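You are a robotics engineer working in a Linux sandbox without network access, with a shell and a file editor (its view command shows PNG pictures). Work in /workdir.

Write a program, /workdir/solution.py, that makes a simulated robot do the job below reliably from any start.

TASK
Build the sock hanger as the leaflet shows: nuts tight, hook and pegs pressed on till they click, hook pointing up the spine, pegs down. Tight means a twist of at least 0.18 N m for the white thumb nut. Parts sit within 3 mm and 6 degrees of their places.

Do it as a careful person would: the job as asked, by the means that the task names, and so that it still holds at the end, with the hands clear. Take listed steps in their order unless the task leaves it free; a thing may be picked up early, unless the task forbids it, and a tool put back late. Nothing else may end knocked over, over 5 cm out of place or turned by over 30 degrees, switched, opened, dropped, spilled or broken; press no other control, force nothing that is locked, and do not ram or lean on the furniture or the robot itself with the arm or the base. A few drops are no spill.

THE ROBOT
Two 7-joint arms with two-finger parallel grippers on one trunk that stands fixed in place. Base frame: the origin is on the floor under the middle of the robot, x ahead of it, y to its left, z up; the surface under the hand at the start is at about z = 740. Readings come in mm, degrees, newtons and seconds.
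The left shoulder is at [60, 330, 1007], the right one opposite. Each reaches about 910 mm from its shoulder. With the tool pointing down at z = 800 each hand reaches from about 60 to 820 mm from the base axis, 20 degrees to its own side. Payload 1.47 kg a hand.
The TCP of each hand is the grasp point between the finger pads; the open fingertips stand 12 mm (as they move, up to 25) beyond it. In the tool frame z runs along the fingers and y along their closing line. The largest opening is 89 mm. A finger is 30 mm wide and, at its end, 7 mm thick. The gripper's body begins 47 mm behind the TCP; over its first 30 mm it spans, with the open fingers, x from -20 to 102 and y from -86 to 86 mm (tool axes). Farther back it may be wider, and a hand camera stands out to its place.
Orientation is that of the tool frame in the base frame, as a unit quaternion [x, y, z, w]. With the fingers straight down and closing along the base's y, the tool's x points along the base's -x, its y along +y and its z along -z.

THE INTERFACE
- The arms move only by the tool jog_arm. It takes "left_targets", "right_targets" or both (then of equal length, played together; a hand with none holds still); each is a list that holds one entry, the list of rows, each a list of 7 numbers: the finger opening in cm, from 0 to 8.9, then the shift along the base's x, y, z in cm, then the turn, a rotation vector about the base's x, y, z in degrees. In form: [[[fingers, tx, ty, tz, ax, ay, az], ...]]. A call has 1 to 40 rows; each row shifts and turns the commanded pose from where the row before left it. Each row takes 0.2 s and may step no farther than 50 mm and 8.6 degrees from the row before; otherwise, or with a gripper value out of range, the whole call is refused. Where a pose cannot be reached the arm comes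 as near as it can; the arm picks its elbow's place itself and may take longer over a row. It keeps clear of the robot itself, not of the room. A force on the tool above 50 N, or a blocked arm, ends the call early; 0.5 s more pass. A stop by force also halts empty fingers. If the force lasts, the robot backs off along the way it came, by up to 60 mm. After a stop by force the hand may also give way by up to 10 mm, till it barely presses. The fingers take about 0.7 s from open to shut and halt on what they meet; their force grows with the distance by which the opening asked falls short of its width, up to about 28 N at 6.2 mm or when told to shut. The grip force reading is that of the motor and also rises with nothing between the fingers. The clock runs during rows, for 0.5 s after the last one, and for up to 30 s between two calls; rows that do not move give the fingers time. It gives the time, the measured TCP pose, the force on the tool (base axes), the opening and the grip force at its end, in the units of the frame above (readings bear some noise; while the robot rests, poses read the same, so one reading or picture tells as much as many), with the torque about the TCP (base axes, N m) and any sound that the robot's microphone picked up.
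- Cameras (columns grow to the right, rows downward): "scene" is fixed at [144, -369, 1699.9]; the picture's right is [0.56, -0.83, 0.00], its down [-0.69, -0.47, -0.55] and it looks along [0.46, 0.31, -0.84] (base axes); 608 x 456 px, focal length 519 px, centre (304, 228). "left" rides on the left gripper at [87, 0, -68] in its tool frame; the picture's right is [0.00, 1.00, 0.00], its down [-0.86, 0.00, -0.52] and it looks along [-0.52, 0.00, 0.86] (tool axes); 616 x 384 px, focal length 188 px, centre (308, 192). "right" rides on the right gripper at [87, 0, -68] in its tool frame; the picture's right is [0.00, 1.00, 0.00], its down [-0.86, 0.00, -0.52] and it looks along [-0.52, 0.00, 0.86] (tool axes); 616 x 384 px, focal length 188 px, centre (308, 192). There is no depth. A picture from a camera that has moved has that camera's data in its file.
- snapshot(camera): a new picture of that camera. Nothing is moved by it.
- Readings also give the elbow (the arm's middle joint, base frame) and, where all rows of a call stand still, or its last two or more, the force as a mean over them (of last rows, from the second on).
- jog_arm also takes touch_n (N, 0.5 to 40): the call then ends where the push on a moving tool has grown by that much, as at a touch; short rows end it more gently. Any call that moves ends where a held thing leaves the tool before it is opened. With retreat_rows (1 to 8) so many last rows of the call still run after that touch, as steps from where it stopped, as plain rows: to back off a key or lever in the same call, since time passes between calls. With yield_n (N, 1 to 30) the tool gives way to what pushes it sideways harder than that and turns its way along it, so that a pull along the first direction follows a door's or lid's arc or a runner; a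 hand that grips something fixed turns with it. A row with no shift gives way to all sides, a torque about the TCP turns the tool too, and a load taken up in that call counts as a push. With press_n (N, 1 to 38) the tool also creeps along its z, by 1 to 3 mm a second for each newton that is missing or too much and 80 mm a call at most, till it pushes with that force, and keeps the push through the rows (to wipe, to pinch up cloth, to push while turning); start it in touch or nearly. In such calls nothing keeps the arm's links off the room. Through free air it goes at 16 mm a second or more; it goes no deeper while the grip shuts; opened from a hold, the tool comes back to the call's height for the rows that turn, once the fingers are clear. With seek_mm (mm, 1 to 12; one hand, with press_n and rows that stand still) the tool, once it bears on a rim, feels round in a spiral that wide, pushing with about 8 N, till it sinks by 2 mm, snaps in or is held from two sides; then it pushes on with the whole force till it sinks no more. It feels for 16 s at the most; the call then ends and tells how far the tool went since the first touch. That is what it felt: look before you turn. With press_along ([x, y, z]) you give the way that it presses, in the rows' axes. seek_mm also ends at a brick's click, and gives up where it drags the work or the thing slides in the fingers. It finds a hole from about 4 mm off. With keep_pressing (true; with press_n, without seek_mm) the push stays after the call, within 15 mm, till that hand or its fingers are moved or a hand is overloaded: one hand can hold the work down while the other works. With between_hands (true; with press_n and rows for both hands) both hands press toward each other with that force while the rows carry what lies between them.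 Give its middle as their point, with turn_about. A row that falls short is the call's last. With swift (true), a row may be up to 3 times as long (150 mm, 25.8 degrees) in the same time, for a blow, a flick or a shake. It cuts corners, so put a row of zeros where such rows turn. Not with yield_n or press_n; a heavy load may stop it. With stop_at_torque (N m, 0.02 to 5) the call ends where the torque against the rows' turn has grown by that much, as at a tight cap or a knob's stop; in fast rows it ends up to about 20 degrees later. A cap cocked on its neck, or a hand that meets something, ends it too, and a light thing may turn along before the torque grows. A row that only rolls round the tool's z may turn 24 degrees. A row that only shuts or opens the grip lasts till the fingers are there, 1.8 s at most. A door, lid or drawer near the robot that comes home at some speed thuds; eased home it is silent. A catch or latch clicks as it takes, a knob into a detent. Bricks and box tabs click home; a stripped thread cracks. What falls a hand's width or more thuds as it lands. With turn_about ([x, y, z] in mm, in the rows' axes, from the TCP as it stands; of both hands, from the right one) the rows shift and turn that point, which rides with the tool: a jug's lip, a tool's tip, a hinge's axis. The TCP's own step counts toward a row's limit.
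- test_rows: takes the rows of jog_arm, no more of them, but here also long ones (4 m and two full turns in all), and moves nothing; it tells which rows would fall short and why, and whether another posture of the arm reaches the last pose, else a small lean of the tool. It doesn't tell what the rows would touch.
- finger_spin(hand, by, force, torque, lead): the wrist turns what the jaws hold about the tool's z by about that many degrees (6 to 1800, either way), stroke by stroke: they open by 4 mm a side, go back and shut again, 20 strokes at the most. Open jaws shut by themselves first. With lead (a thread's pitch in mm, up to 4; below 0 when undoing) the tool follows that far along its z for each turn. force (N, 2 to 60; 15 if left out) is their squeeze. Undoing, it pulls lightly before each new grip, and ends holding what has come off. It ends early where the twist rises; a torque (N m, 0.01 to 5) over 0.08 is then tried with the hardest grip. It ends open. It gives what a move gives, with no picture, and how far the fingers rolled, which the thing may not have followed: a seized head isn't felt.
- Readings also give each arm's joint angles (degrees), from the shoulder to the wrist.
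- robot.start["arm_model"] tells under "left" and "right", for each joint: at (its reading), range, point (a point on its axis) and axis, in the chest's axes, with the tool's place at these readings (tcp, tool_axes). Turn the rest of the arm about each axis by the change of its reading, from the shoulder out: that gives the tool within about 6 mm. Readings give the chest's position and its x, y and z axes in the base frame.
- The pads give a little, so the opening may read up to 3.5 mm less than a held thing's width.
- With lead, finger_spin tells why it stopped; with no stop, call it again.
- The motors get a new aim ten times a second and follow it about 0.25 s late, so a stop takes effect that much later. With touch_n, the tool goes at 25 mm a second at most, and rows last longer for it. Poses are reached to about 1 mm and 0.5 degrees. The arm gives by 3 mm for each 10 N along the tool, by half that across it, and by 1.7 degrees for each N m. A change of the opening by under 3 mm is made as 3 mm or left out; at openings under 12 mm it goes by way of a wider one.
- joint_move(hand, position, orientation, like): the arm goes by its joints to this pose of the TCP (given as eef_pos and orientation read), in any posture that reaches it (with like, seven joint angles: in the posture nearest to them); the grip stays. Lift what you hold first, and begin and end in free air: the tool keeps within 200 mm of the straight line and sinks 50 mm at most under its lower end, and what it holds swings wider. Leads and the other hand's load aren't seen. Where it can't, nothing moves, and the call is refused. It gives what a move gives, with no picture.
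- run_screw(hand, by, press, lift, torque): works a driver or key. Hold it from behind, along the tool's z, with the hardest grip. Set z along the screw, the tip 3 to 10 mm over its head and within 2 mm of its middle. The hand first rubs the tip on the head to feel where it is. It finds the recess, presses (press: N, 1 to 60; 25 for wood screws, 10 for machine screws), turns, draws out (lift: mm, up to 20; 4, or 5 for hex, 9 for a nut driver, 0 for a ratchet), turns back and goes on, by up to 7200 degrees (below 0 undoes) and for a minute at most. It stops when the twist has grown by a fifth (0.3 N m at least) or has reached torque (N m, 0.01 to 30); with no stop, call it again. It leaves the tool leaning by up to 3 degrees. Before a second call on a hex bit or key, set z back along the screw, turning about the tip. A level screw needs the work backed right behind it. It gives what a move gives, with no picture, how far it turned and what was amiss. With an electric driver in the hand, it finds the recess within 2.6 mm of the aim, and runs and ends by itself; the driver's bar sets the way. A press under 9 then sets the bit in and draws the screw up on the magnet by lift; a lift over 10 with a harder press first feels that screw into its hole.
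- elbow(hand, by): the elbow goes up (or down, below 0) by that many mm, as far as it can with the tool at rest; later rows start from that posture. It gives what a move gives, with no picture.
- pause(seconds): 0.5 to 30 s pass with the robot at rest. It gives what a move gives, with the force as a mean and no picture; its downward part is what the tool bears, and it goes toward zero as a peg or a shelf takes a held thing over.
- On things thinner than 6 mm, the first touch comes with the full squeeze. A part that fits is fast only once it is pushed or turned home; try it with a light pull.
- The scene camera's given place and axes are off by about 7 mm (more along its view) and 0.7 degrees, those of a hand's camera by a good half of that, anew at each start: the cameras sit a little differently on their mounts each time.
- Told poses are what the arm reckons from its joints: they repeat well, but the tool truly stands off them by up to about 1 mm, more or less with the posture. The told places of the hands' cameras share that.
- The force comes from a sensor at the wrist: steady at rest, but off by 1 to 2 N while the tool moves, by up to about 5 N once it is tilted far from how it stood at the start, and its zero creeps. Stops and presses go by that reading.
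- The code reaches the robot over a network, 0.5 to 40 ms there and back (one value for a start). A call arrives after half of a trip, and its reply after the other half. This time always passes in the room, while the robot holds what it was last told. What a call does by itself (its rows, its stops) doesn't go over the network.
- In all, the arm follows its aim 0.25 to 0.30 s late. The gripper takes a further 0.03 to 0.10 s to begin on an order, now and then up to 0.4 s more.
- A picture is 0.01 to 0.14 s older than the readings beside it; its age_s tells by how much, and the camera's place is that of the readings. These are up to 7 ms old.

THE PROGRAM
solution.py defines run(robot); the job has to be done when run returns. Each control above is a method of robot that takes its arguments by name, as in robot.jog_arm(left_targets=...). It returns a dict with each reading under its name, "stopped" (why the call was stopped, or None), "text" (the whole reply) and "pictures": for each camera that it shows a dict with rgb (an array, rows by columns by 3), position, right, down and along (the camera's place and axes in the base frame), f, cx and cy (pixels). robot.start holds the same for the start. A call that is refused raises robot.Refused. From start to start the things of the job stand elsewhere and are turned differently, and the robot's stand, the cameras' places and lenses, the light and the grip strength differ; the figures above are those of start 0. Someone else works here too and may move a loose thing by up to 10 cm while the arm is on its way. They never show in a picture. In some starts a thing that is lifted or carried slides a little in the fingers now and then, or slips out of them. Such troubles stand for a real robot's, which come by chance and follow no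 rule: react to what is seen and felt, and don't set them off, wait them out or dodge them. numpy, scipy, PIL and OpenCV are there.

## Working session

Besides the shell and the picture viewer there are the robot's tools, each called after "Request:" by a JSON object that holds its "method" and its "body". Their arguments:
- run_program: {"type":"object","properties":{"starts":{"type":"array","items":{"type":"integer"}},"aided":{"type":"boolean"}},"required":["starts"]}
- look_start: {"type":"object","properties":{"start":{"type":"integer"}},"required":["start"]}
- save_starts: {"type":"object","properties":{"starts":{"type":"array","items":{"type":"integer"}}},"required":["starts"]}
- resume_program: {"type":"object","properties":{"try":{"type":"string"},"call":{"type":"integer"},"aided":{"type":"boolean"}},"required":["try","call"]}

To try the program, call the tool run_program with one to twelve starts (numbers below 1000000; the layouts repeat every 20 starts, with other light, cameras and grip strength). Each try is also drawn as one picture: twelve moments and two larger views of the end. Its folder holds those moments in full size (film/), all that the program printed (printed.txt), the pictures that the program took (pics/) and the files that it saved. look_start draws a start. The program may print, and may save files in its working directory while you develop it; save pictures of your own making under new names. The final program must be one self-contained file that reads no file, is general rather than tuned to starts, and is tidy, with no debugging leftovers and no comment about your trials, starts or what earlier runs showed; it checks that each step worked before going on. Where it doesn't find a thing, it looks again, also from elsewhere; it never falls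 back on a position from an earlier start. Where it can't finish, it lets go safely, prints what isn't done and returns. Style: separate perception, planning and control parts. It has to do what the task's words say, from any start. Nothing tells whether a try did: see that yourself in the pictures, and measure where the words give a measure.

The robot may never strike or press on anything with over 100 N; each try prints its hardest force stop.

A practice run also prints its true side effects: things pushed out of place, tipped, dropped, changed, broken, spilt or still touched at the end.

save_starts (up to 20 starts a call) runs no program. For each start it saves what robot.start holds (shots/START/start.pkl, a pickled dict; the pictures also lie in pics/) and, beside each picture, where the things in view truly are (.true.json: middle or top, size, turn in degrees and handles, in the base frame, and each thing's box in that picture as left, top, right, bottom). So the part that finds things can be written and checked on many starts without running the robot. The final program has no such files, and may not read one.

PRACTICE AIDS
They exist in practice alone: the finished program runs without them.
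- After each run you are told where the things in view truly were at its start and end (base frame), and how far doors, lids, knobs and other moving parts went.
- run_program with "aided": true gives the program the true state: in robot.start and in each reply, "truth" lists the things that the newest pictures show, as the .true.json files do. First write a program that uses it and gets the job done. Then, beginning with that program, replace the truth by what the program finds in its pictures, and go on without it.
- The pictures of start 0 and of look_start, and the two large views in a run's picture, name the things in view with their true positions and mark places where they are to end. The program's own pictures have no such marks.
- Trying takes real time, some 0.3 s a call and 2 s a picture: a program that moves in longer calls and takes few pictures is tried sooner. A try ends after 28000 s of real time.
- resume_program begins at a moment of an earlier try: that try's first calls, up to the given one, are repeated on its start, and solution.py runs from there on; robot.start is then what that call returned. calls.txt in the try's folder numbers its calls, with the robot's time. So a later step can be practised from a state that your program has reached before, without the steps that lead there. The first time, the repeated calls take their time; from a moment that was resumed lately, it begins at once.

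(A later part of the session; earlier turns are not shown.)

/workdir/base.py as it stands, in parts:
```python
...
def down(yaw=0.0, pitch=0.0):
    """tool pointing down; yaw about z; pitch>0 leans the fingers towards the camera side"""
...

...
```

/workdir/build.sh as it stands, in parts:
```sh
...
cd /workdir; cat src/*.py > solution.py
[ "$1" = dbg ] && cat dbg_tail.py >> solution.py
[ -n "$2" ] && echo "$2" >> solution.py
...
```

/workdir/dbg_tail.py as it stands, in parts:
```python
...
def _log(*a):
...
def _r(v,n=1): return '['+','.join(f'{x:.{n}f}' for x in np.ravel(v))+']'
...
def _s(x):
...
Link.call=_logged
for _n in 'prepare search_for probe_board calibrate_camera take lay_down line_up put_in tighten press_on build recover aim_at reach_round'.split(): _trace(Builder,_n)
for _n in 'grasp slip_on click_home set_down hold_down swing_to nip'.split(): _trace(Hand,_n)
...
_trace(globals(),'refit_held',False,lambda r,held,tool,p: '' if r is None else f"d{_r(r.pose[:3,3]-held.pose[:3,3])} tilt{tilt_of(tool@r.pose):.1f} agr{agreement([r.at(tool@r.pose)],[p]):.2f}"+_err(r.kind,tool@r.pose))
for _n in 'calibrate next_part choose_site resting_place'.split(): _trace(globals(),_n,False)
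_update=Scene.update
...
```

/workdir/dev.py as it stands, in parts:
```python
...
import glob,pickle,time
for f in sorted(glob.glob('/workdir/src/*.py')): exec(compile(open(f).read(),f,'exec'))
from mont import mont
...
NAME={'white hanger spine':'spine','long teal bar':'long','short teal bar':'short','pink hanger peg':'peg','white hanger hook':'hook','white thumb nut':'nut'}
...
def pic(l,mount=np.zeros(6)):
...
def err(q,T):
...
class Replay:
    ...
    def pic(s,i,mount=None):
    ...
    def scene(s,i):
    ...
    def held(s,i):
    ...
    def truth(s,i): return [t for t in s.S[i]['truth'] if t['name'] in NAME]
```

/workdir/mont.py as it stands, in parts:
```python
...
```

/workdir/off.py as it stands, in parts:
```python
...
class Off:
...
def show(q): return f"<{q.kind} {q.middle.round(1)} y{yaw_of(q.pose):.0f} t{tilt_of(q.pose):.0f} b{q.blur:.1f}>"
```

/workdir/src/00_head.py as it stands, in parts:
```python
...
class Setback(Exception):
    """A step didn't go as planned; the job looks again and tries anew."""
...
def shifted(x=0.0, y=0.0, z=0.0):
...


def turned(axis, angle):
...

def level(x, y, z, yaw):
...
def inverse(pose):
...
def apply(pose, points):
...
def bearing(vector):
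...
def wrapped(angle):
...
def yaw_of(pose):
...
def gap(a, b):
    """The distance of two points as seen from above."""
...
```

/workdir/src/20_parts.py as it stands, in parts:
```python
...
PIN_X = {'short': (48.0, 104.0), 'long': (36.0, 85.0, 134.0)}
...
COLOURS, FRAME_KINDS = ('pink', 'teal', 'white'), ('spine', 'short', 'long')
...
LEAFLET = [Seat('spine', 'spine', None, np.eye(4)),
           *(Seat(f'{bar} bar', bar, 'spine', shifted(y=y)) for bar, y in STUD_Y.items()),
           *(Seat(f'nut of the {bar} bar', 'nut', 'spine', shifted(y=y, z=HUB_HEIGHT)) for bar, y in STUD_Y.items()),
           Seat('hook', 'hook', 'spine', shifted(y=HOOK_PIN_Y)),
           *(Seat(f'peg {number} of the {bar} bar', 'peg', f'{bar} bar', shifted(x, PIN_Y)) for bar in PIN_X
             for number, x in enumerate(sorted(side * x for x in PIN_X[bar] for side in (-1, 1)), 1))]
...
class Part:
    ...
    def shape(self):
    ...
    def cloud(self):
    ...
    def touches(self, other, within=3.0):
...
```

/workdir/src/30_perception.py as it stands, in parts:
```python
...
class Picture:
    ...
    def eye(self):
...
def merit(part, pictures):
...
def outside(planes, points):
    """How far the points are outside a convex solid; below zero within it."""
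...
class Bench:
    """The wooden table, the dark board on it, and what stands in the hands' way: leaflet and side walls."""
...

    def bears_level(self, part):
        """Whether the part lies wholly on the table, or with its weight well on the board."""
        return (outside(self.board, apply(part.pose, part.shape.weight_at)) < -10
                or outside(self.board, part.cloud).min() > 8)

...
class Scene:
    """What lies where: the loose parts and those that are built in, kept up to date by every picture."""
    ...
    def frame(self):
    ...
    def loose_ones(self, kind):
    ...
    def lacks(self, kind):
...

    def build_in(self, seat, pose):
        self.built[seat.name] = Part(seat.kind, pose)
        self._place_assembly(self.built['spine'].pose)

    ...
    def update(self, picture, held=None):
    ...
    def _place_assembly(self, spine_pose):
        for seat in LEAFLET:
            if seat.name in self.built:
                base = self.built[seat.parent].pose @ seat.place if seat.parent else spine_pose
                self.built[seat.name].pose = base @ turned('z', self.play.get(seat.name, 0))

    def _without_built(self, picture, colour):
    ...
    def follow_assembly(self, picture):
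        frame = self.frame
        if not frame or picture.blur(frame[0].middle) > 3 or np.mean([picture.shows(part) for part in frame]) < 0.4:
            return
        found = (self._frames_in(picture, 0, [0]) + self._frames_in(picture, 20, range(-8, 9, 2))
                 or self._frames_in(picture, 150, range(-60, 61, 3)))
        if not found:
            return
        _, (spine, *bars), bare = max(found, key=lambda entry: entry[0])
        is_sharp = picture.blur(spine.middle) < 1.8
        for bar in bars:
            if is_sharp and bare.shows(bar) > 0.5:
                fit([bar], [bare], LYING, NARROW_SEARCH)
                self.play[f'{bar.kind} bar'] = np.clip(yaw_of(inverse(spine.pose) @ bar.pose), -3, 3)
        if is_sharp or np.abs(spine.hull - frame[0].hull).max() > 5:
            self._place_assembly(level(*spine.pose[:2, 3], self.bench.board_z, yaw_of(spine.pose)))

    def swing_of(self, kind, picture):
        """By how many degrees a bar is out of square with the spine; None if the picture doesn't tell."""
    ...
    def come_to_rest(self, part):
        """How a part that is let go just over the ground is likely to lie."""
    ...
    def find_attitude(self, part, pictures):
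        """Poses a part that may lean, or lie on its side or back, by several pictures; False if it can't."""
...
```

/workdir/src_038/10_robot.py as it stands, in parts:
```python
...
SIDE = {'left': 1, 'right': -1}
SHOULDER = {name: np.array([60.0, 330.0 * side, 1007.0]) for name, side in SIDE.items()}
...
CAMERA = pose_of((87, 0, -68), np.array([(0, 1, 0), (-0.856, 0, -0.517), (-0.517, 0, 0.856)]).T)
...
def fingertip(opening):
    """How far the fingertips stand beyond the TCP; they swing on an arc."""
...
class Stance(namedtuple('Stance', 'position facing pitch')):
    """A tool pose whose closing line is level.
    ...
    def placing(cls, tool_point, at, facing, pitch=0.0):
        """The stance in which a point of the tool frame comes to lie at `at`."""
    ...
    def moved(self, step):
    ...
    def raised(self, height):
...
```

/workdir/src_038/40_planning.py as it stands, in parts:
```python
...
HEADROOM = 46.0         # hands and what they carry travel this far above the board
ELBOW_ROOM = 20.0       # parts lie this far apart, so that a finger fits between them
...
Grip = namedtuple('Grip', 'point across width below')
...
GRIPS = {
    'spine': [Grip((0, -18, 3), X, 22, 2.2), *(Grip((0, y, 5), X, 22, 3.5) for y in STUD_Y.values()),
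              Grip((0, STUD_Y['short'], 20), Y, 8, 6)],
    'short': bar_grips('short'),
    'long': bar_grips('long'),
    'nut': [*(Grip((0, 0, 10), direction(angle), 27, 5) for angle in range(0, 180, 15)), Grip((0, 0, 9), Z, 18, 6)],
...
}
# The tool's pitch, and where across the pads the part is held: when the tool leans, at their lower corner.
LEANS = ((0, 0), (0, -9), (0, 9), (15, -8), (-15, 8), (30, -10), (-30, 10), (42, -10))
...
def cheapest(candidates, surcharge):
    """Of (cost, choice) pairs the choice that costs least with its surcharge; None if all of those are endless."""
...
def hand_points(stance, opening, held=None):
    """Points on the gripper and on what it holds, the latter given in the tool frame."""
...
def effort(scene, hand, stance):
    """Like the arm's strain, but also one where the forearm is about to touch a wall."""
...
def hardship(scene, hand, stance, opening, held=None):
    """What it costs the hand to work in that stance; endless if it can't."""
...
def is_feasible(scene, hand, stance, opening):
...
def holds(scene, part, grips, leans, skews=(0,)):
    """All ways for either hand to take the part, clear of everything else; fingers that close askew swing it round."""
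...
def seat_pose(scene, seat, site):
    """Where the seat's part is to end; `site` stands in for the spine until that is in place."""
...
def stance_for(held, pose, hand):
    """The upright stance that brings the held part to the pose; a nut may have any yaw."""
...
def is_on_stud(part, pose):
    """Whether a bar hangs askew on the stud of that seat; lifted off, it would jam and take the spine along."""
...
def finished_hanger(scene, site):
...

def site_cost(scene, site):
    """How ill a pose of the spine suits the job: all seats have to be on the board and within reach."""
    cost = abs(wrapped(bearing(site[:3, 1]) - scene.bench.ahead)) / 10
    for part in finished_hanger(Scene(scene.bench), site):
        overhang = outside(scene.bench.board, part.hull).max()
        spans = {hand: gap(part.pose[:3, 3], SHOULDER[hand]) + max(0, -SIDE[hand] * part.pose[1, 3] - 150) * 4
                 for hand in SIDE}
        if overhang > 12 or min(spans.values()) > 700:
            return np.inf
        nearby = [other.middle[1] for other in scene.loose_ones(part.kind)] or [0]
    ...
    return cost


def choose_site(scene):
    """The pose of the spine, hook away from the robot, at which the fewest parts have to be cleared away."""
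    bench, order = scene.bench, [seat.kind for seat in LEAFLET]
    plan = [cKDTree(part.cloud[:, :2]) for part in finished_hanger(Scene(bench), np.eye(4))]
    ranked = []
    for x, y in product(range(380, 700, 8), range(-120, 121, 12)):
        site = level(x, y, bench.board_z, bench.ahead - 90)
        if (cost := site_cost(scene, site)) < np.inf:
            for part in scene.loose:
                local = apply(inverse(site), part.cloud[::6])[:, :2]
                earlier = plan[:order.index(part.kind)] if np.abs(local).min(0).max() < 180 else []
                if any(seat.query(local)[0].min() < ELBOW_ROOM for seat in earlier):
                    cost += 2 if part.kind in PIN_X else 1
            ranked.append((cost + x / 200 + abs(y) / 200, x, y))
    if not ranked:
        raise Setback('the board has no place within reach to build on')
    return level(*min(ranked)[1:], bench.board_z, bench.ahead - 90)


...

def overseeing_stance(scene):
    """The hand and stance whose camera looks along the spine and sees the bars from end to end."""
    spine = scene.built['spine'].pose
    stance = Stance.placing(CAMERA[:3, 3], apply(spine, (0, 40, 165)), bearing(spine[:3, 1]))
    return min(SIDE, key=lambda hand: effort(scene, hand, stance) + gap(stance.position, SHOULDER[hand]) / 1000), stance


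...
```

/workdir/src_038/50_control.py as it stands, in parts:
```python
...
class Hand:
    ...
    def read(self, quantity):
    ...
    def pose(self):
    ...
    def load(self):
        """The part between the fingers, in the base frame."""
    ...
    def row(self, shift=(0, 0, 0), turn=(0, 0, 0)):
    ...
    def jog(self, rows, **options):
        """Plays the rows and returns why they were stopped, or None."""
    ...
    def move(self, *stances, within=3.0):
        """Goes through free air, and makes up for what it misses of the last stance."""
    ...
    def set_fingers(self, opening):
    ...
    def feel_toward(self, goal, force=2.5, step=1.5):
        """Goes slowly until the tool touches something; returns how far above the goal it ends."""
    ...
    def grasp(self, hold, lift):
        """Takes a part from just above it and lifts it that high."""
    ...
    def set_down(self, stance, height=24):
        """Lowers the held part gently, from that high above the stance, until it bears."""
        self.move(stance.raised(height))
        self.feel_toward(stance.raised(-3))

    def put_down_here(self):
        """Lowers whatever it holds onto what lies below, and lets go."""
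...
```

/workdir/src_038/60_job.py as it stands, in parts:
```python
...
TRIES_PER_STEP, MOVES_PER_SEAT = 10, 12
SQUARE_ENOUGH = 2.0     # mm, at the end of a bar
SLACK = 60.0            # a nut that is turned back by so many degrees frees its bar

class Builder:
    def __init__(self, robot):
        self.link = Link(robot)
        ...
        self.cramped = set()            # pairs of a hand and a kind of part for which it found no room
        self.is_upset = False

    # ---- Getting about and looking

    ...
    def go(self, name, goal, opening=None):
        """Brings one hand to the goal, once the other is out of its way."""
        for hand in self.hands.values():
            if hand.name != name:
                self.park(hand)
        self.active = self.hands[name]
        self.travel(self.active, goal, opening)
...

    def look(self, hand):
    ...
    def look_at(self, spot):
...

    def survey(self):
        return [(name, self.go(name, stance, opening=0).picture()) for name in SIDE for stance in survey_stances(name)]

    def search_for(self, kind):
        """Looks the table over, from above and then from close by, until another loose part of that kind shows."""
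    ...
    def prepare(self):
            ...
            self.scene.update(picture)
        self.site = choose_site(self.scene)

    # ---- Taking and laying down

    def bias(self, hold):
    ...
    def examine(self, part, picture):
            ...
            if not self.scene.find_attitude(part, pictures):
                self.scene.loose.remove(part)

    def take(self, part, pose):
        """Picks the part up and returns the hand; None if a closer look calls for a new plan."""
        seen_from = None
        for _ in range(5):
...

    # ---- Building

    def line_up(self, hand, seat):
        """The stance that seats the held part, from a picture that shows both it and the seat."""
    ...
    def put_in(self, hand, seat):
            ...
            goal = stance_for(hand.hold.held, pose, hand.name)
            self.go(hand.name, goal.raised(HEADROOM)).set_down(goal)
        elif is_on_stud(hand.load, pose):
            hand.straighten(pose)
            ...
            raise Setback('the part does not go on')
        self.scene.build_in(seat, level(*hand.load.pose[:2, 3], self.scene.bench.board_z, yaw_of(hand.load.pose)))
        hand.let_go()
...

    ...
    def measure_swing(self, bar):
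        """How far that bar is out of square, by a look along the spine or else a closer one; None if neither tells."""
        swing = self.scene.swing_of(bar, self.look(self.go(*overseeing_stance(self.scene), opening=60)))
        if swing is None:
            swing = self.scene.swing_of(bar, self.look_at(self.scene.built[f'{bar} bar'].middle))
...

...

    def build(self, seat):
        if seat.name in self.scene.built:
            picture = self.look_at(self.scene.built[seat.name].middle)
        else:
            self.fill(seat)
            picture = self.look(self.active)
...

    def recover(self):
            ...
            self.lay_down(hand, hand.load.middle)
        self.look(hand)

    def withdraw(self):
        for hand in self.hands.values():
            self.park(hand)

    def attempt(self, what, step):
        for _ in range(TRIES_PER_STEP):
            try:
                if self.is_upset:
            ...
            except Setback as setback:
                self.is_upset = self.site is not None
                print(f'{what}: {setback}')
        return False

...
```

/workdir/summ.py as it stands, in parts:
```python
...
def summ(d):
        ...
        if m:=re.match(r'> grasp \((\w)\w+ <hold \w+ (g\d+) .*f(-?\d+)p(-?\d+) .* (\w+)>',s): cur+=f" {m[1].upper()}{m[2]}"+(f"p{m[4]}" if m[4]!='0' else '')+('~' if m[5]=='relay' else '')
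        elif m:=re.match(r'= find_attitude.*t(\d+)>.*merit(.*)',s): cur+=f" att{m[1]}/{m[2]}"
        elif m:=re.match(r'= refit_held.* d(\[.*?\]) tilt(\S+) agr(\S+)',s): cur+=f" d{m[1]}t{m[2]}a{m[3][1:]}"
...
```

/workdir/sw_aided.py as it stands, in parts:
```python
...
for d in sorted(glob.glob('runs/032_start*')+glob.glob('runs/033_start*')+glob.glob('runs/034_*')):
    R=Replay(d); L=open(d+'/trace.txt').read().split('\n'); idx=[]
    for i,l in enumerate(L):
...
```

View /workdir/v/a.png

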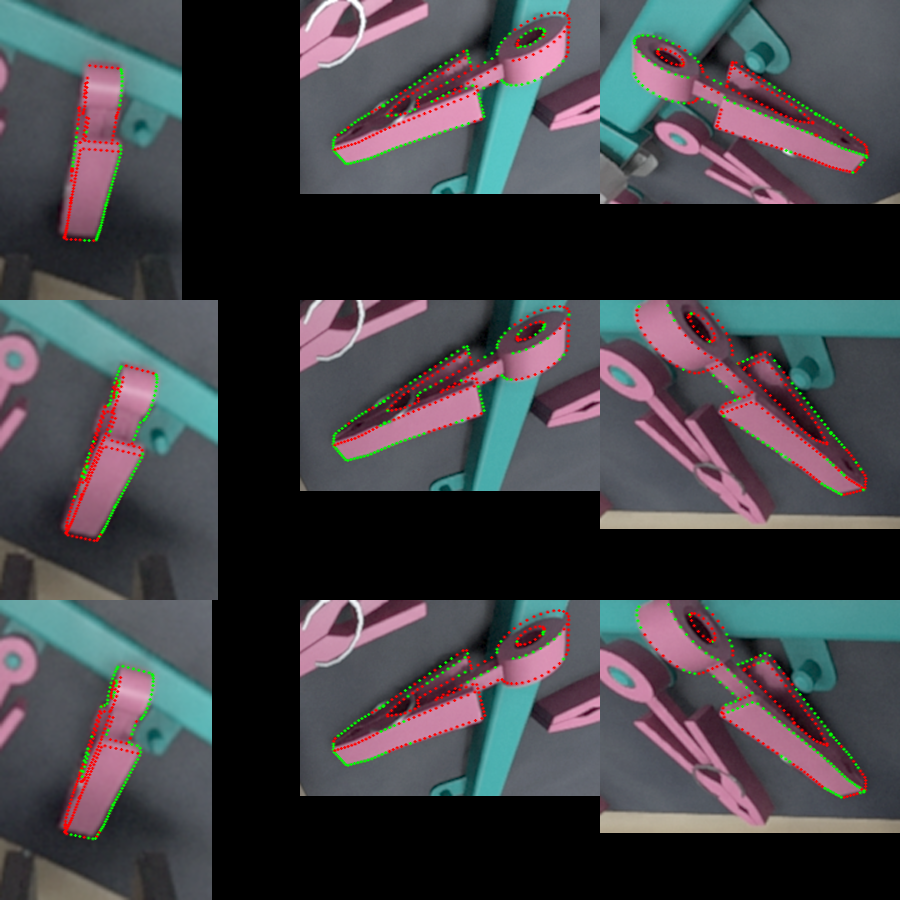

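```bash
cd /workdir && rm -rf src_new && cp -r src src_new && cat > reg.py <<'E'
import sys,re
SRC,OUT=sys.argv[1:3]
exec(open('dev.py').read().replace('/workdir/src/',f'/workdir/{SRC}/'))
cv2.setNumThreads(1)
out={}
runs=sorted(glob.glob('runs/032_*'))+['runs/037_start100','runs/037_start107']+sorted(glob.glob('runs/024_*'))
for d in runs:
    R=Replay(d)
    last=[]
    for line in open(d+'/trace.txt'):
        if m:=re.search(r'#\d+ picture (\d+)',line): last.append(int(m[1]))
        if m:=re.search(r'> examine \( ?<(\w+) \[([-\d,]+)\]',line): kind,mid=m[1],np.array(m[2].split(','),float)
        if '= find_attitude' in line:
            sc=R.scene(last[-1]); q=min(sc.loose_ones(kind),key=lambda q:gap(q.middle,mid)); P=[R.pic(i) for i in last[-3:]]
            ok=sc.find_attitude(q,P); T=[t for i in last[-3:] for t in R.truth(i) if NAME[t['name']]==kind]
            out[d,'att',last[-1]]=(kind,ok,q.pose,merit(q,[sc._without_built(p,q.shape.colour) for p in P]),err(q,T) if T else None)
    if '024_' in d: continue
    P=[R.pic(i) for i in range(8)]; sc=Scene(Bench(P,750.))
    for p in P: sc.update(p)
    T=[t for i in range(8) for t in R.truth(i)]
    out[d,'survey',0]=[(q.kind,err(q,T) if any(NAME[t['name']]==q.kind for t in T) else None) for q in sc.loose]
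    for i in range(16,len(R.S),4):
        if R.S[i]['bench'] is None: continue
        sc=R.scene(i); t=time.process_time(); sc.update(R.pic(i),R.held(i))
        out[d,'upd',i]=([(q.kind,q.pose) for q in sc.loose],sc.built['spine'].pose if sc.built else None,time.process_time()-t,R.truth(i))
    pickle.dump(out,open(OUT,'wb'))
pickle.dump(out,open(OUT,'wb')); print('done')
E
export OMP_NUM_THREADS=1 OPENBLAS_NUM_THREADS=1; (nohup python3 reg.py src_038 reg_old.pkl > reg_old.log 2>&1 &) ; (nohup python3 reg.py src_new reg_new.pkl > reg_new.log 2>&1 &) ; sleep 45; cat reg_old.log reg_new.log; grep -h -m3 "examine" runs/032_start60/trace.txt; for f in runs/03[2-7]*/trace.txt; do awk '/> put_in/&&/spine/{p=1} p&&/= feel_toward/{print $NF; exit}' $f; done | sort -n | tr '\n' ' '; grep -A12 -m1 "put_in.*spine" runs/032_start60/trace.txt | cut -c1-200
```

```text
  108.0     > examine ( <spine [679,1,764] y-13 t0> )
  108.0     < examine  -> None <spine [679,1,764] y-13 t0> err[-0.5,-0.7,0.7,-0.1]tt0 agr0.67
  126.2     > examine ( <peg [639,-121,756] y84 t0> )
2.60 2.70 2.80 2.90 2.90 3.00 3.00 3.00 3.00 3.10 3.10 3.20 3.20 3.30 3.30 3.40 3.40 3.41 3.90 10.10   113.1   > put_in ( right spine)
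  116.3     #54 jog_arm right 13  [587.3,-12.2,821.9] F [-0.1,0.1,-0.5] w 22.1 q [43,38,-15,89,12,54,25]    
  116.3     > set_down (right [586.2,-11.9,776.1]f-0p0)
  117.3       #55 jog_arm right 2  [585.4,-11.4,799.7] F [-0.3,0.3,-0.5] w 22.1 q [43,40,-15,90,12,51,24]    
  121.5         #56 jog_arm right 18 {'touch_n': 2.5} [586.2,-11.8,776.5] F [-0.1,0.2,-0.1] w 22.1 q [42,42,-14,91,12,49,24]  stopped in row 18 (right hand): the force on the tool changed by as much a
  121.5       = feel_toward (right [586.2,-11.9,773.1]f-0p0) -> 3.40 
  121.5     < set_down  -> None 
  122.5     #57 jog_arm right 1  [586.2,-11.9,776.5] F [-0.1,0.2,-0.1] w 34.7 q [42,42,-14,91,12,49,24]    
  123.5     #58 jog_arm right 2  [585.5,-11.4,800.4] F [-0.3,0.1,-0.4] w 34.7 q [43,40,-14,90,12,51,24]    
  123.5   < put_in  -> None 
  123.5   #59 picture 17 right
  123.5   scene  frame[1.0,0.1,0.1] err[0.0,0.2,0.7,-0.3]tt0 play[]
  123.5 < build  -> None 
```

```bash
cd /workdir && for f in runs/0[23]*/trace.txt; do awk -v f=$f '/> put_in/&&/spine/{p=1} p&&/= feel_toward/{if($NF>4.2||$NF<2) print f,$0; exit}' $f; done; echo; for f in runs/0[23]*/trace.txt; do awk '/> lay_down/{p=1} p&&/= feel_toward/{print int($NF); p=0}' $f; done | sort -n | uniq -c | tr '\n' ';'; echo; python3 - <<'E'
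import pickle,glob,numpy as np
exec(open('dev.py').read())
for d in sorted(glob.glob('runs/032_*')+glob.glob('runs/024_*')):
    S=pickle.load(open(d+'/shots.pkl','rb')); site=S[-1]['site']
    if site is None: continue
    worst=0;end=None
    for l in S:
        if l['built'] and 'spine' in l['built']:
            q=l['built']['spine'][1]; pts=np.array([(0,68,0),(134,-77,0),(-134,-77,0)])
            worst=max(worst,np.linalg.norm(apply(q,pts)-apply(site,pts),axis=1).max()); end=q
    print(d[5:],site[:2,3],'%.0f'%worst,None if end is None else ((end-site)[:2,3].round(),round(yaw_of(end)-yaw_of(site))))
E
```

```text
runs/020_start16/trace.txt   162.0       = feel_toward (right [565.3,-56.4,775.6]f48p0) -> -0.31 
runs/032_start61/trace.txt   143.5       = feel_toward (left [538.6,24.1,773.3]f-0p0) -> 10.10 

      8 0;     15 1;    129 2;    186 3;     30 4;      7 5;      1 6;      1 9;      4 11;      6 13;      3 14;      1 15;      1 22;
024_start30 [508.   0.] 11 (array([ 1., 10.]), 0)
024_start31 [572. -12.] 40 (array([-9.,  6.]), 13)
024_start34 [452.   0.] 17 (array([-2., 10.]), 5)
024_start40 [604.   0.] 13 (array([-1.,  2.]), 0)
024_start43 [556.   0.] 27 (array([17.,  2.]), -2)Traceback (most recent call last):
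  File "<stdin>", line 4, in <module>
IndexError: list index out of range
```

```bash
cd /workdir && grep -n -B14 -A30 -m1 "put_in.*spine" runs/032_start61/trace.txt | cut -c1-170; cat runs/032_start61/printed.txt | head; for f in runs/0[23]*/trace.txt; do awk -v f=$f '/> lay_down/{p=1} p&&/= feel_toward/{if($NF>6)print f,$0; p=0}' $f; done | cut -c1-120
```

```text
107-  125.7   = next_part ( spine [556.0,24.0,750.4,-90.3] ) -> (<spine [608,179,764] y-32 t0> [556.0,24.0,750.4,-90.3]) 
108-  125.7   > take ( <spine [608,179,764] y-32 t0> [556.0,24.0,750.4,-90.3])
109-  131.4     #60 jog_arm left 26  [599.3,162.7,821.4] F [0.2,-0.2,-0.1] w 34.4 q [53,35,-41,103,29,52,56]    
110-  131.4     #61 picture 17 left
111-  131.4     > examine ( <spine [608,178,764] y-32 t0> )
112-  131.4     < examine  -> None <spine [608,178,764] y-32 t0> err[0.0,1.1,0.9,-0.1]tt0 agr0.71
113-  131.4     > grasp (left <hold left g0 [598.5,162.9,776.5]f58p0 c-0.2 fits>)
114-  132.8       #62 jog_arm left 2  [597.8,163.5,798.2] F [-0.1,-0.1,0.2] w 34.4 q [51,37,-39,104,30,50,55]    
115-  134.5         #63 jog_arm left 6 {'touch_n': 4} [598.8,163.4,776.3] F [0.0,-0.2,0.2] w 34.4 q [50,40,-38,104,32,48,54]    
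116-  134.5       = feel_toward (left [598.5,162.9,776.5]f58p0) -> -0.21 
117-  135.4       #64 jog_arm left 1  [599.0,163.0,776.4] F [-0.5,0.1,0.2] w 22.1 q [50,40,-38,104,32,48,55]    
118-  136.6       #65 jog_arm left 3  [598.6,163.2,823.4] F [0.0,-0.1,-0.5] w 22.1 q [54,35,-42,103,29,53,56]    
119-  136.6     < grasp  -> None 
120-  136.6   < take  -> left 
121:  136.6   > put_in ( left spine)
122-  139.3     #66 jog_arm left 11  [538.8,23.9,822.0] F [0.2,0.4,-0.3] w 22.1 q [59,32,-30,103,20,50,19]    
123-  139.3     > set_down (left [538.6,24.1,776.3]f-0p0)
124-  140.3       #67 jog_arm left 2  [538.0,23.2,799.7] F [0.3,-0.1,-0.1] w 22.1 q [58,34,-28,103,21,48,18]    
125-  143.5         #68 jog_arm left 18 {'touch_n': 2.5} [539.1,23.5,783.4] F [0.6,0.1,0.4] w 22.1 q [57,36,-27,103,22,46,18]  stopped in row 13 (left hand): the force on
126-  143.5       = feel_toward (left [538.6,24.1,773.3]f-0p0) -> 10.10 
127-  143.5     < set_down  -> None 
128-  144.4     #69 jog_arm left 1  [539.1,23.5,783.4] F [0.1,0.2,0.2] w 34.7 q [57,36,-27,103,22,46,18]    
129-  145.3     #70 jog_arm left 2  [538.4,23.7,807.2] F [-0.1,-0.4,0.0] w 34.7 q [57,33,-28,103,20,49,19]    
130-  145.3   < put_in  -> None 
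131-  145.3   #71 picture 18 left
132-  145.3   scene  frame[-0.8,1.0,0.0] err[-0.5,0.4,0.9,0.6]tt0 play[]
133-  145.3 < build  -> None 
134-  145.3 > build ( short bar)
135-  145.3   = next_part ( short bar [556.0,24.0,750.4,-90.3] ) -> (<peg [564,-99,756] y93 t0> None) 
136-  145.3   > take ( <peg [564,-99,756] y93 t0> None)
137-  149.5     #72 jog_arm left 15  [490.5,400.2,990.7] F [0.1,-0.2,-0.1] w 0.0 q [45,-12,-51,121,-10,67,-1]    
138-  151.8     #73 jog_arm right 9  [550.0,-99.5,823.2] F [-0.4,0.3,-0.2] w 32.0 q [24,24,2,110,-1,46,23]    
139-  151.8     #74 picture 19 right
140-  151.8     scene  frame[0.9,0.3,-0.0] err[0.4,0.7,0.9,0.5]tt0 play[]
141-  151.8     > examine ( <peg [564,-99,756] y93 t0> )
142-  151.8     < examine  -> None <peg [564,-99,756] y93 t0> err[0.9,1.4,0.4,0.1]tt0 agr0.60
143-  151.8     > grasp (right <hold right g0 [551.3,-99.3,777.2]f3p0 c6.0 relay>)
144-  153.3       #75 jog_arm right 2  [551.5,-99.8,798.8] F [-0.2,0.0,-0.4] w 32.0 q [23,27,2,111,-1,43,22]    
145-  155.0         #76 jog_arm right 6 {'touch_n': 4} [552.1,-98.9,777.9] F [0.0,0.6,-0.1] w 32.0 q [24,29,2,111,-2,40,23]    
146-  155.0       = feel_toward (right [551.3,-99.3,777.2]f3p0) -> 0.66 
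147-  156.2       #77 jog_arm right 1  [551.8,-99.0,777.6] F [-0.1,0.0,-0.1] w 18.9 q [24,29,2,111,-2,40,23]    
148-  157.4       #78 jog_arm right 3  [551.7,-98.4,824.5] F [-0.5,0.4,-0.1] w 18.9 q [23,24,2,110,-1,45,23]    
149-  157.4     < grasp  -> None 
150-  157.4   < take  -> right 
151-  157.4   > lay_down ( right [564.05,-98.60,756.05])
nut of the short bar: the left hand was stopped in row 4 (left hand): the held thing left the tool; the commanded pose is now the measured one
The sock hanger is built.
t 1371.8 cpu 116
runs/020_start0/trace.txt  1198.7       = feel_toward (right [614.9,-179.7,773.4]f75p31) -> 6.08 
runs/021_start31/trace.txt  1060.2       = feel_toward (right [506.9,190.4,769.5]f-30p75) -> 11.19 
runs/024_start34/trace.txt   951.1       = feel_toward (right [563.7,-83.7,772.7]f135p0) -> 11.80 
runs/024_start58/trace.txt   539.9       = feel_toward (left [644.9,74.9,777.0]f60p0) -> 11.88 
runs/024_start58/trace.txt   581.2       = feel_toward (left [648.1,86.6,777.3]f-105p60) -> 11.55 
runs/024_start58/trace.txt   647.6       = feel_toward (left [645.0,75.0,777.0]f45p-1) -> 14.28 
runs/024_start58/trace.txt   720.2       = feel_toward (left [645.0,75.0,777.3]f-135p-0) -> 14.20 
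runs/024_start58/trace.txt   764.3       = feel_toward (left [645.0,75.0,777.0]f30p1) -> 13.70 
runs/024_start58/trace.txt   806.5       = feel_toward (left [645.0,118.6,777.0]f90p1) -> 13.55 
runs/024_start58/trace.txt  1107.0       = feel_toward (left [644.8,75.1,777.2]f-30p1) -> 13.63 
runs/024_start58/trace.txt  1144.4       = feel_toward (left [644.8,75.1,776.3]f-30p0) -> 13.36 
runs/024_start58/trace.txt  1181.5       = feel_toward (left [645.2,74.9,777.2]f-15p2) -> 14.81 
runs/024_start58/trace.txt  1223.0       = feel_toward (left [644.6,74.6,777.5]f45p1) -> 13.51 
runs/026_start48/trace.txt   347.0       = feel_toward (left [618.3,350.0,780.9]f-30p-1) -> 9.05 
runs/026_start48/trace.txt   371.9       = feel_toward (left [617.5,351.8,779.3]f-30p1) -> 15.98 
runs/026_start48/trace.txt   706.1       = feel_toward (left [602.6,335.4,780.4]f-30p1) -> 13.27 
runs/030_start48/trace.txt   302.5       = feel_toward (left [620.1,266.7,781.1]f45p-2) -> 22.26 
```

```bash
cd /workdir && python3 - <<'E'
def edit(p,pairs):
    s=open(p).read()
    for a,b in pairs:
        assert s.count(a)==1,(s.count(a),a)
        s=s.replace(a,b)
    open(p,'w').write(s)
edit('src/30_perception.py',[('''    def build_in(self, seat, pose):
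''','''    def is_tangled(self, part):
        return any(part.touches(other, within=10) for other in self.built.values())

    def build_in(self, seat, pose):
''')])
edit('src/40_planning.py',[
('''# The tool's pitch, and where''','''HANGER_GRIPS = [GRIPS['spine'][0], Grip((0, 60, 3), X, 22, 2.2)]
# The tool's pitch, and where'''),
('''def site_cost(scene, site):
    """How ill a pose of the spine suits the job: all seats have to be on the board and within reach."""
    cost = abs(wrapped(bearing(site[:3, 1]) - scene.bench.ahead)) / 10
''','''def site_cost(scene, site, slack=0):
    """How ill a pose of the spine suits the job: all seats have to be on the board and within reach."""
    cost = 0
'''),
('''overhang > 12 or min(spans.values()) > 700:''','''overhang > 12 + 2 * slack or min(spans.values()) > 700 + slack:'''),
('''def choose_site(scene):
    """The pose of the spine, hook away from the robot, at which the fewest parts have to be cleared away."""
    bench, order = scene.bench, [seat.kind for seat in LEAFLET]
    plan = [cKDTree(part.cloud[:, :2]) for part in finished_hanger(Scene(bench), np.eye(4))]
''','''def is_astray(scene):
    """Whether the hanger has been pushed or turned so far that work on it would be hampered."""
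    spine = scene.built['spine'].pose
    return abs(wrapped(bearing(spine[:3, 1]) - scene.bench.ahead)) > 25 or site_cost(scene, spine, slack=8) == np.inf


def choose_site(scene):
    """The pose of the spine, hook away from the robot, at which the fewest parts have to be cleared away.

    What is built already has to find free ground there; None if it finds none.
    """
    bench, order = scene.bench, [seat.kind for seat in LEAFLET]
    plan = [cKDTree(part.cloud[:, :2]) for part in finished_hanger(Scene(bench), np.eye(4))]
    is_built = np.array([seat.name in scene.built for seat in LEAFLET])
'''),
('''                earlier = plan[:order.index(part.kind)] if np.abs(local).min(0).max() < 180 else []
                if any(seat.query(local)[0].min() < ELBOW_ROOM for seat in earlier):
                    cost += 2 if part.kind in PIN_X else 1
            ranked.append((cost + x / 200 + abs(y) / 200, x, y))
    if not ranked:
        raise Setback('the board has no place within reach to build on')
    return level(*min(ranked)[1:], bench.board_z, bench.ahead - 90)
''','''                if np.abs(local).min(0).max() < 180:
                    rooms = np.array([seat.query(local)[0].min() for seat in plan])
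                    cost += (rooms[:order.index(part.kind)] < ELBOW_ROOM).any() * (2 if part.kind in PIN_X else 1)
                    room = rooms[is_built].min(initial=30)
                    cost += (30 - room) / 4 if room > 6 else np.inf
            ranked.append((cost + x / 200 + abs(y) / 200, site))
    return cheapest(ranked, lambda site: 0)


def carrying_hold(scene, site):
    """The hold on the spine with which all that is built can be carried to the site; None if there is none."""
    return cheapest([(hold.cost, hold) for hold in holds(scene, scene.built['spine'], HANGER_GRIPS, LEANS[:1])],
                    lambda hold: hardship(scene, hold.hand, stance_for(hold.held, site, hold.hand), hold.opening))
'''),
('''def overseeing_stance(scene):
    """The hand and stance whose camera looks along the spine and sees the bars from end to end."""
    spine = scene.built['spine'].pose
    stance = Stance.placing(CAMERA[:3, 3], apply(spine, (0, 40, 165)), bearing(spine[:3, 1]))
''','''def overseeing_stance(scene, spine, eye, pitch=0.0):
    """The hand and stance whose camera looks along the spine from `eye`, a point in the spine's frame."""
    stance = Stance.placing(CAMERA[:3, 3], apply(spine, eye), bearing(spine[:3, 1]), pitch)
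'''),
])
edit('src/50_control.py',[
('''        """Lowers the held part gently, from that high above the stance, until it bears."""
        self.move(stance.raised(height))
        self.feel_toward(stance.raised(-3))
''','''        """Lowers the held part gently, from that high above the stance, until it bears; tells whether it got down."""
        self.move(stance.raised(height))
        return any(self.feel_toward(stance.raised(-3)) < 6 for _ in range(2))
'''),
])
edit('src/60_job.py',[
('''SLACK = 60.0 ''','''CARRYING_HEIGHT = 30.0  # the hanger clears the loose parts at that height
SLACK = 60.0 '''),
('''        self.is_upset = False

''','''        self.setbacks, self.is_upset = 0, False     # in the present step

'''),
('''    def survey(self):
''','''    def look_over_site(self):
        spine = seat_pose(self.scene, LEAFLET[0], None) if self.scene.built else self.site
        self.look(self.go(*overseeing_stance(self.scene, spine, (0, 20, 240), pitch=12), opening=0))

    def survey(self):
'''.replace("seat_pose(self.scene, LEAFLET[0], None) if self.scene.built else self.site","self.scene.built['spine'].pose if self.scene.built else self.site")),
('''        self.site = choose_site(self.scene)
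''','''        self.site = choose_site(self.scene)
        if self.site is None:
            raise Setback('the board has no place within reach to build on')
'''),
('''                self.scene.loose.remove(part)

    def take(''','''                self.scene.loose.remove(part)
                if self.scene.is_tangled(part):
                    raise Setback('what lies on the hanger is not to be made out')

    def take('''),
('''    # ---- Building

''','''    def move_hanger(self):
        """Carries all that is built to a site within reach and clear of the loose parts, if that can be done."""
        self.look_over_site()
        if (site := choose_site(self.scene)) is None or (hold := carrying_hold(self.scene, site)) is None:
            return
        self.look(self.go(hold.hand, hold.stance.raised(HEADROOM), hold.opening))
        hold = carrying_hold(self.scene, site) or hold
        hand = self.go(hold.hand, hold.stance.raised(HEADROOM), hold.opening)
        try:
            hand.grasp(hold, lift=CARRYING_HEIGHT)
            hand.move(stance_for(hand.hold.held, site, hand.name).raised(CARRYING_HEIGHT))
        finally:
            if hand.hold:
                self.scene.build_in(LEAFLET[0], self.scene.bench.levelled(hand.load.pose))
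            hand.put_down_here()
        self.look_over_site()

    # ---- Building

'''),
('''            self.go(hand.name, goal.raised(HEADROOM)).set_down(goal)
''','''            if not self.go(hand.name, goal.raised(HEADROOM)).set_down(goal):
                raise Setback('something lies under the part')
'''),
('''level(*hand.load.pose[:2, 3], self.scene.bench.board_z, yaw_of(hand.load.pose)))''','''self.scene.bench.levelled(hand.load.pose))'''),
('''        swing = self.scene.swing_of(bar, self.look(self.go(*overseeing_stance(self.scene), opening=60)))
''','''        name, stance = overseeing_stance(self.scene, self.scene.built['spine'].pose, (0, 40, 165))
        swing = self.scene.swing_of(bar, self.look(self.go(name, stance, opening=60)))
'''),
('''    def build(self, seat):
''','''    def build(self, seat):
        is_stuck = self.setbacks >= 2 and any(map(self.scene.is_tangled, self.scene.loose))
        if self.scene.built and (is_stuck or is_astray(self.scene)):
            self.move_hanger()
'''),
('''        for hand in self.hands.values():
            if not hand.has_its_load:
                hand.hold = None
''','''        dropped = None if self.active.has_its_load else self.active.load
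        for hand in self.hands.values():
            if not hand.has_its_load:
                hand.hold = None
'''),
('''        self.look(hand)

    def withdraw''','''        self.look(hand)
        with suppress(Setback):
            if dropped and self.scene.lacks(dropped.kind):
                self.look_at(self.scene.come_to_rest(dropped).middle)
            self.look_over_site()
            if dropped and self.scene.lacks(dropped.kind):
                self.search_for(dropped.kind)

    def withdraw'''),
('''        for _ in range(TRIES_PER_STEP):
            try:''','''        self.setbacks = 0
        while self.setbacks < TRIES_PER_STEP:
            try:'''),
('''                self.is_upset = self.site is not None
''','''                self.setbacks, self.is_upset = self.setbacks + 1, self.site is not None
'''),
('''            for seat in LEAFLET:
                if not self.attempt(seat.name, partial(self.build, seat)) and seat.kind != 'peg':
                    break
''','''            for seat in (seat for seat in 2 * LEAFLET if seat.name not in self.done):      # pegs get a second turn
                if not self.attempt(seat.name, partial(self.build, seat)) and seat.kind != 'peg':
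                    break
'''),
])
edit('src/30_perception.py',[
('''    def bears_level(self, part):
''','''    def levelled(self, pose):
        """The pose brought down flat onto the board."""
        return level(*pose[:2, 3], self.board_z, yaw_of(pose))

    def bears_level(self, part):
'''),
('''level(*spine.pose[:2, 3], self.bench.board_z, yaw_of(spine.pose)))''','''self.bench.levelled(spine.pose))'''),
])
E
cat > t119.py <<'E'
exec(open('off.py').read())
o=Off('038_start119'); sc=o.scene0
t=time.time(); s=choose_site(sc); print(s[:3,3],time.time()-t)
for hand in SIDE:
  for y in (-40,0,40):
    ok=[x for x in range(600,760,2) if is_feasible(sc,hand,Stance.placing((0,0,fingertip(18)),(x,y,756),0),31)]
    print(hand,y,max(ok),gap((max(ok),y),SHOULDER[hand]).__round__(),[round(sc.bench.room(hand_points(Stance.placing((0,0,fingertip(18)),(max(ok),y,756),0),31)))])
# after the nuts
sc=o.scene(level(662,-24,750,-104),5)
for n in (514,518,521,525,527,539,550): sc.update(o.pic(n,32))
print(sc.built['spine'].pose[:3,3],is_astray(sc),[show(q) for q in sc.loose])
t=time.time(); s=choose_site(sc); print(s[:3,3],time.time()-t); h=carrying_hold(sc,s); print(h.hand,h.stance,h.cost)
for d in sorted(glob.glob('runs/032_*')):
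    R=Replay(d); out=[]
    for i in range(20,len(R.S),6):
        sc=R.scene(i)
        if sc.built: out.append('A' if is_astray(sc) else 't' if any(map(sc.is_tangled,sc.loose)) else '.')
    sc=R.scene(len(R.S)-1); name,st=overseeing_stance(sc,sc.built['spine'].pose,(0,20,240),12)
    print(d,''.join(out),name,st.position.round(),round(effort(sc,name,st),2),round(sc.bench.room(hand_points(st,0))), carrying_hold(sc,R.S[-1]['site']) is not None)
E
python3 t119.py; cat reg_*.log
```

```text
[612.  24. 750.] 1.351313591003418
left -40 672 715 [105]
left 0 694 715 [86]
left 40 714 715 [68]
right -40 714 715 [63]
right 0 694 715 [86]
right 40 672 715 [110]
[663.33 -21.96 750.  ] True ['<peg [ 630.7 -223.5  755.6] y-90 t0 b2.3>', '<peg [ 511.8 -167.1  755.6] y-151 t0 b2.8>', '<peg [495.4  29.7 755.6] y-163 t0 b2.6>', '<peg [ 721.8 -182.8  755.6] y-91 t0 b2.5>', '<peg [769.7 -67.3 755.6] y23 t0 b0.8>', '<peg [ 722.5 -130.8  755.6] y-91 t0 b1.9>', '<hook [585.9 211.6 757.9] y-44 t0 b0.9>', '<hook [674.8 195.1 757.9] y-59 t0 b0.9>']
[612.  12. 750.] 0.4960658550262451
right Stance(position=array([645.91, -17.44, 776.06]), facing=-14.558514252095847, pitch=0) 0.3749999999999987
runs/032_start44 ............. left [568.  13. 906.] 0 274 True
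runs/032_start48 .............. left [548.   3. 906.] 0 290 True
runs/032_start60 ......tttt..... right [566. -12. 906.] 0 273 True
runs/032_start61 .............. left [507.  36. 906.] 0 300 True
runs/032_start62 ............. left [506.   4. 905.] 0 311 True
runs/032_start63 .............. right [517.  -2. 905.] 0 232 True
runs/032_start65 ............ right [559. -22. 905.] 0 301 True
runs/032_start67 ............. left [515.   4. 904.] 0 273 True
runs/032_start69 ............. right [564. -15. 906.] 0 299 True
runs/032_start71 ............ right [521.  -8. 905.] 0 296 True
runs/032_start73 ........... left [551.   0. 905.] 0 262 True
runs/032_start76 ................. right [534.  -5. 905.] 0 281 True
```

```bash
cd /workdir && python3 - <<'E'
def edit(p,pairs):
    s=open(p).read()
    for a,b in pairs:
        assert s.count(a)==1,(s.count(a),a)
        s=s.replace(a,b)
    open(p,'w').write(s)
edit('src/40_planning.py',[
('''def site_cost(scene, site, slack=0):
    """How ill a pose of the spine suits the job: all seats have to be on the board and within reach."""
    cost = 0
    for part in finished_hanger(Scene(scene.bench), site):
''','''def site_cost(scene, parts, slack=0):
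    """How ill a site suits the job, by the parts as they are to lie there: on the board and within reach."""
    cost = 0
    for part in parts:
'''),
('''    """Whether the hanger has been pushed or turned so far that work on it would be hampered."""
    spine = scene.built['spine'].pose
    return abs(wrapped(bearing(spine[:3, 1]) - scene.bench.ahead)) > 25 or site_cost(scene, spine, slack=8) == np.inf
''','''    """Whether the hanger has been pushed or turned so far that the rest of the work would be hampered."""
    spine = scene.built['spine'].pose
    to_come = [Part(seat.kind, seat_pose(scene, seat, spine)) for seat in LEAFLET if seat.name not in scene.built]
    return abs(wrapped(bearing(spine[:3, 1]) - scene.bench.ahead)) > 25 or site_cost(scene, to_come, slack=8) == np.inf
'''),
('''site_cost(scene, site)) < np.inf''','''site_cost(scene, finished_hanger(Scene(bench), site))) < np.inf'''),
])
edit('dbg_tail.py',[
("recover aim_at reach_round'","recover aim_at reach_round move_hanger look_over_site'"),
("'calibrate next_part choose_site resting_place'","'calibrate next_part choose_site resting_place carrying_hold'"),
])
E
cat > drills.py <<'E'


# ---- development drills: the hand lets go of parts over the hanger, and the hanger is set askew, to practise the recovery
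_D=dict(rng=None,drops={},shove=None)
def _rng(b):
    if _D['rng'] is None:
        _D['rng']=np.random.default_rng(int(abs(b.hands['left'].mount).sum()*1e6)%100000)
        _D['shove']=int(_D['rng'].integers(1,7)) if _D['rng'].random()<0.6 else None
    return _D['rng']
_put_in=Builder.put_in
def _put(self,hand,seat):
    rng=_rng(self); n=_D['drops'].get(seat.name,0)
    pose=seat_pose(self.scene,seat,self.site)
    chance=dict(spine=.15,short=.2,long=.25,nut=.2,hook=.35,peg=.36)[seat.kind]*(1,.25,0)[n]
    if not is_on_stud(hand.load,pose) and rng.random()<chance:
        goal=stance_for(hand.hold.held,pose,hand.name)
        spine=seat_pose(self.scene,LEAFLET[0],self.site) if not self.scene.built else self.scene.built['spine'].pose
        for _ in range(20):
            if rng.random()<.45 or seat.kind in FRAME_KINDS: step=np.r_[rng.uniform(-30,30),rng.uniform(-35,35),0]
            else: step=(apply(spine,(rng.uniform(-130,130),rng.uniform(-95,50),0))-goal.position)*(1,1,0)
            st=goal.moved(step)._replace(facing=goal.facing+rng.uniform(-40,40),pitch=rng.uniform(-12,12)*(seat.kind not in FRAME_KINDS)).raised(HEADROOM+4)
            if hardship(self.scene,hand.name,st,hand.hold.opening,hand.hold.held)<.8: break
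        else: return _put_in(self,hand,seat)
        _D['drops'][seat.name]=n+1
        self.go(hand.name,st)
        _log('DRILL drop',seat.name,_s(hand.load),_r(apply(inverse(spine),hand.load.middle),0))
        hand.opening=hand.width+9
        hand.jog([hand.row(np.r_[rng.uniform(-8,8,2),0])]*3); hand.set_fingers(0)
        raise Setback('drill: dropped')
    return _put_in(self,hand,seat)
Builder.put_in=_put
_build=Builder.build
def _bld(self,seat):
    global choose_site
    rng=_rng(self)
    if _D['shove'] is not None and seat is LEAFLET[_D['shove']]:
        _D['shove']=None; sc=self.scene; spine=sc.built['spine'].pose.copy()
        for _ in range(300):
            bad=shifted(rng.uniform(-40,90),rng.uniform(-50,50))@spine@turned('z',rng.uniform(-35,35))
            sc._place_assembly(bad)
            ok=is_astray(sc) and not any(map(sc.is_tangled,sc.loose)) and max(outside(sc.bench.board,q.hull).max() for q in sc.built.values())<5
            sc._place_assembly(spine)
            if ok and carrying_hold(sc,bad):
                _log('DRILL shove',_s(bad)); keep=choose_site; choose_site=lambda scene:bad
                try: self.move_hanger()
                finally: choose_site=keep
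                break
    return _build(self,seat)
Builder.build=_bld
E
cat build.sh; cat reg_*.log; ls -la reg_*.pkl; python3 t119.py | tail -16
```

```text
#!/bin/bash
cd /workdir; cat src/*.py > solution.py
[ "$1" = dbg ] && cat dbg_tail.py >> solution.py
[ -n "$2" ] && echo "$2" >> solution.py
python3 -c "import solution" && wc -l solution.py
-rw-r--r-- 1 agent agent 526583 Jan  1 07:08 reg_new.pkl
-rw-r--r-- 1 agent agent 603921 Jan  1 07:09 reg_old.pkl
right 40 672 715 [110]
[663.33 -21.96 750.  ] True ['<peg [ 630.7 -223.5  755.6] y-90 t0 b2.3>', '<peg [ 511.8 -167.1  755.6] y-151 t0 b2.8>', '<peg [495.4  29.7 755.6] y-163 t0 b2.6>', '<peg [ 721.8 -182.8  755.6] y-91 t0 b2.5>', '<peg [769.7 -67.3 755.6] y23 t0 b0.8>', '<peg [ 722.5 -130.8  755.6] y-91 t0 b1.9>', '<hook [585.9 211.6 757.9] y-44 t0 b0.9>', '<hook [674.8 195.1 757.9] y-59 t0 b0.9>']
[612.  12. 750.] 1.029616355895996
right Stance(position=array([645.91, -17.44, 776.06]), facing=-14.558514252095847, pitch=0) 0.3749999999999987
runs/032_start44 ............. left [568.  13. 906.] 0 274 True
runs/032_start48 .............. left [548.   3. 906.] 0 290 True
runs/032_start60 ......tttt..... right [566. -12. 906.] 0 273 True
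runs/032_start61 .............. left [507.  36. 906.] 0 300 True
runs/032_start62 ............. left [506.   4. 905.] 0 311 True
runs/032_start63 .............. right [517.  -2. 905.] 0 232 True
runs/032_start65 ............ right [559. -22. 905.] 0 301 True
runs/032_start67 ............. left [515.   4. 904.] 0 273 True
runs/032_start69 ............. right [564. -15. 906.] 0 299 True
runs/032_start71 ............ right [521.  -8. 905.] 0 296 True
runs/032_start73 ........... left [551.   0. 905.] 0 262 True
runs/032_start76 ................. right [534.  -5. 905.] 0 281 True
```

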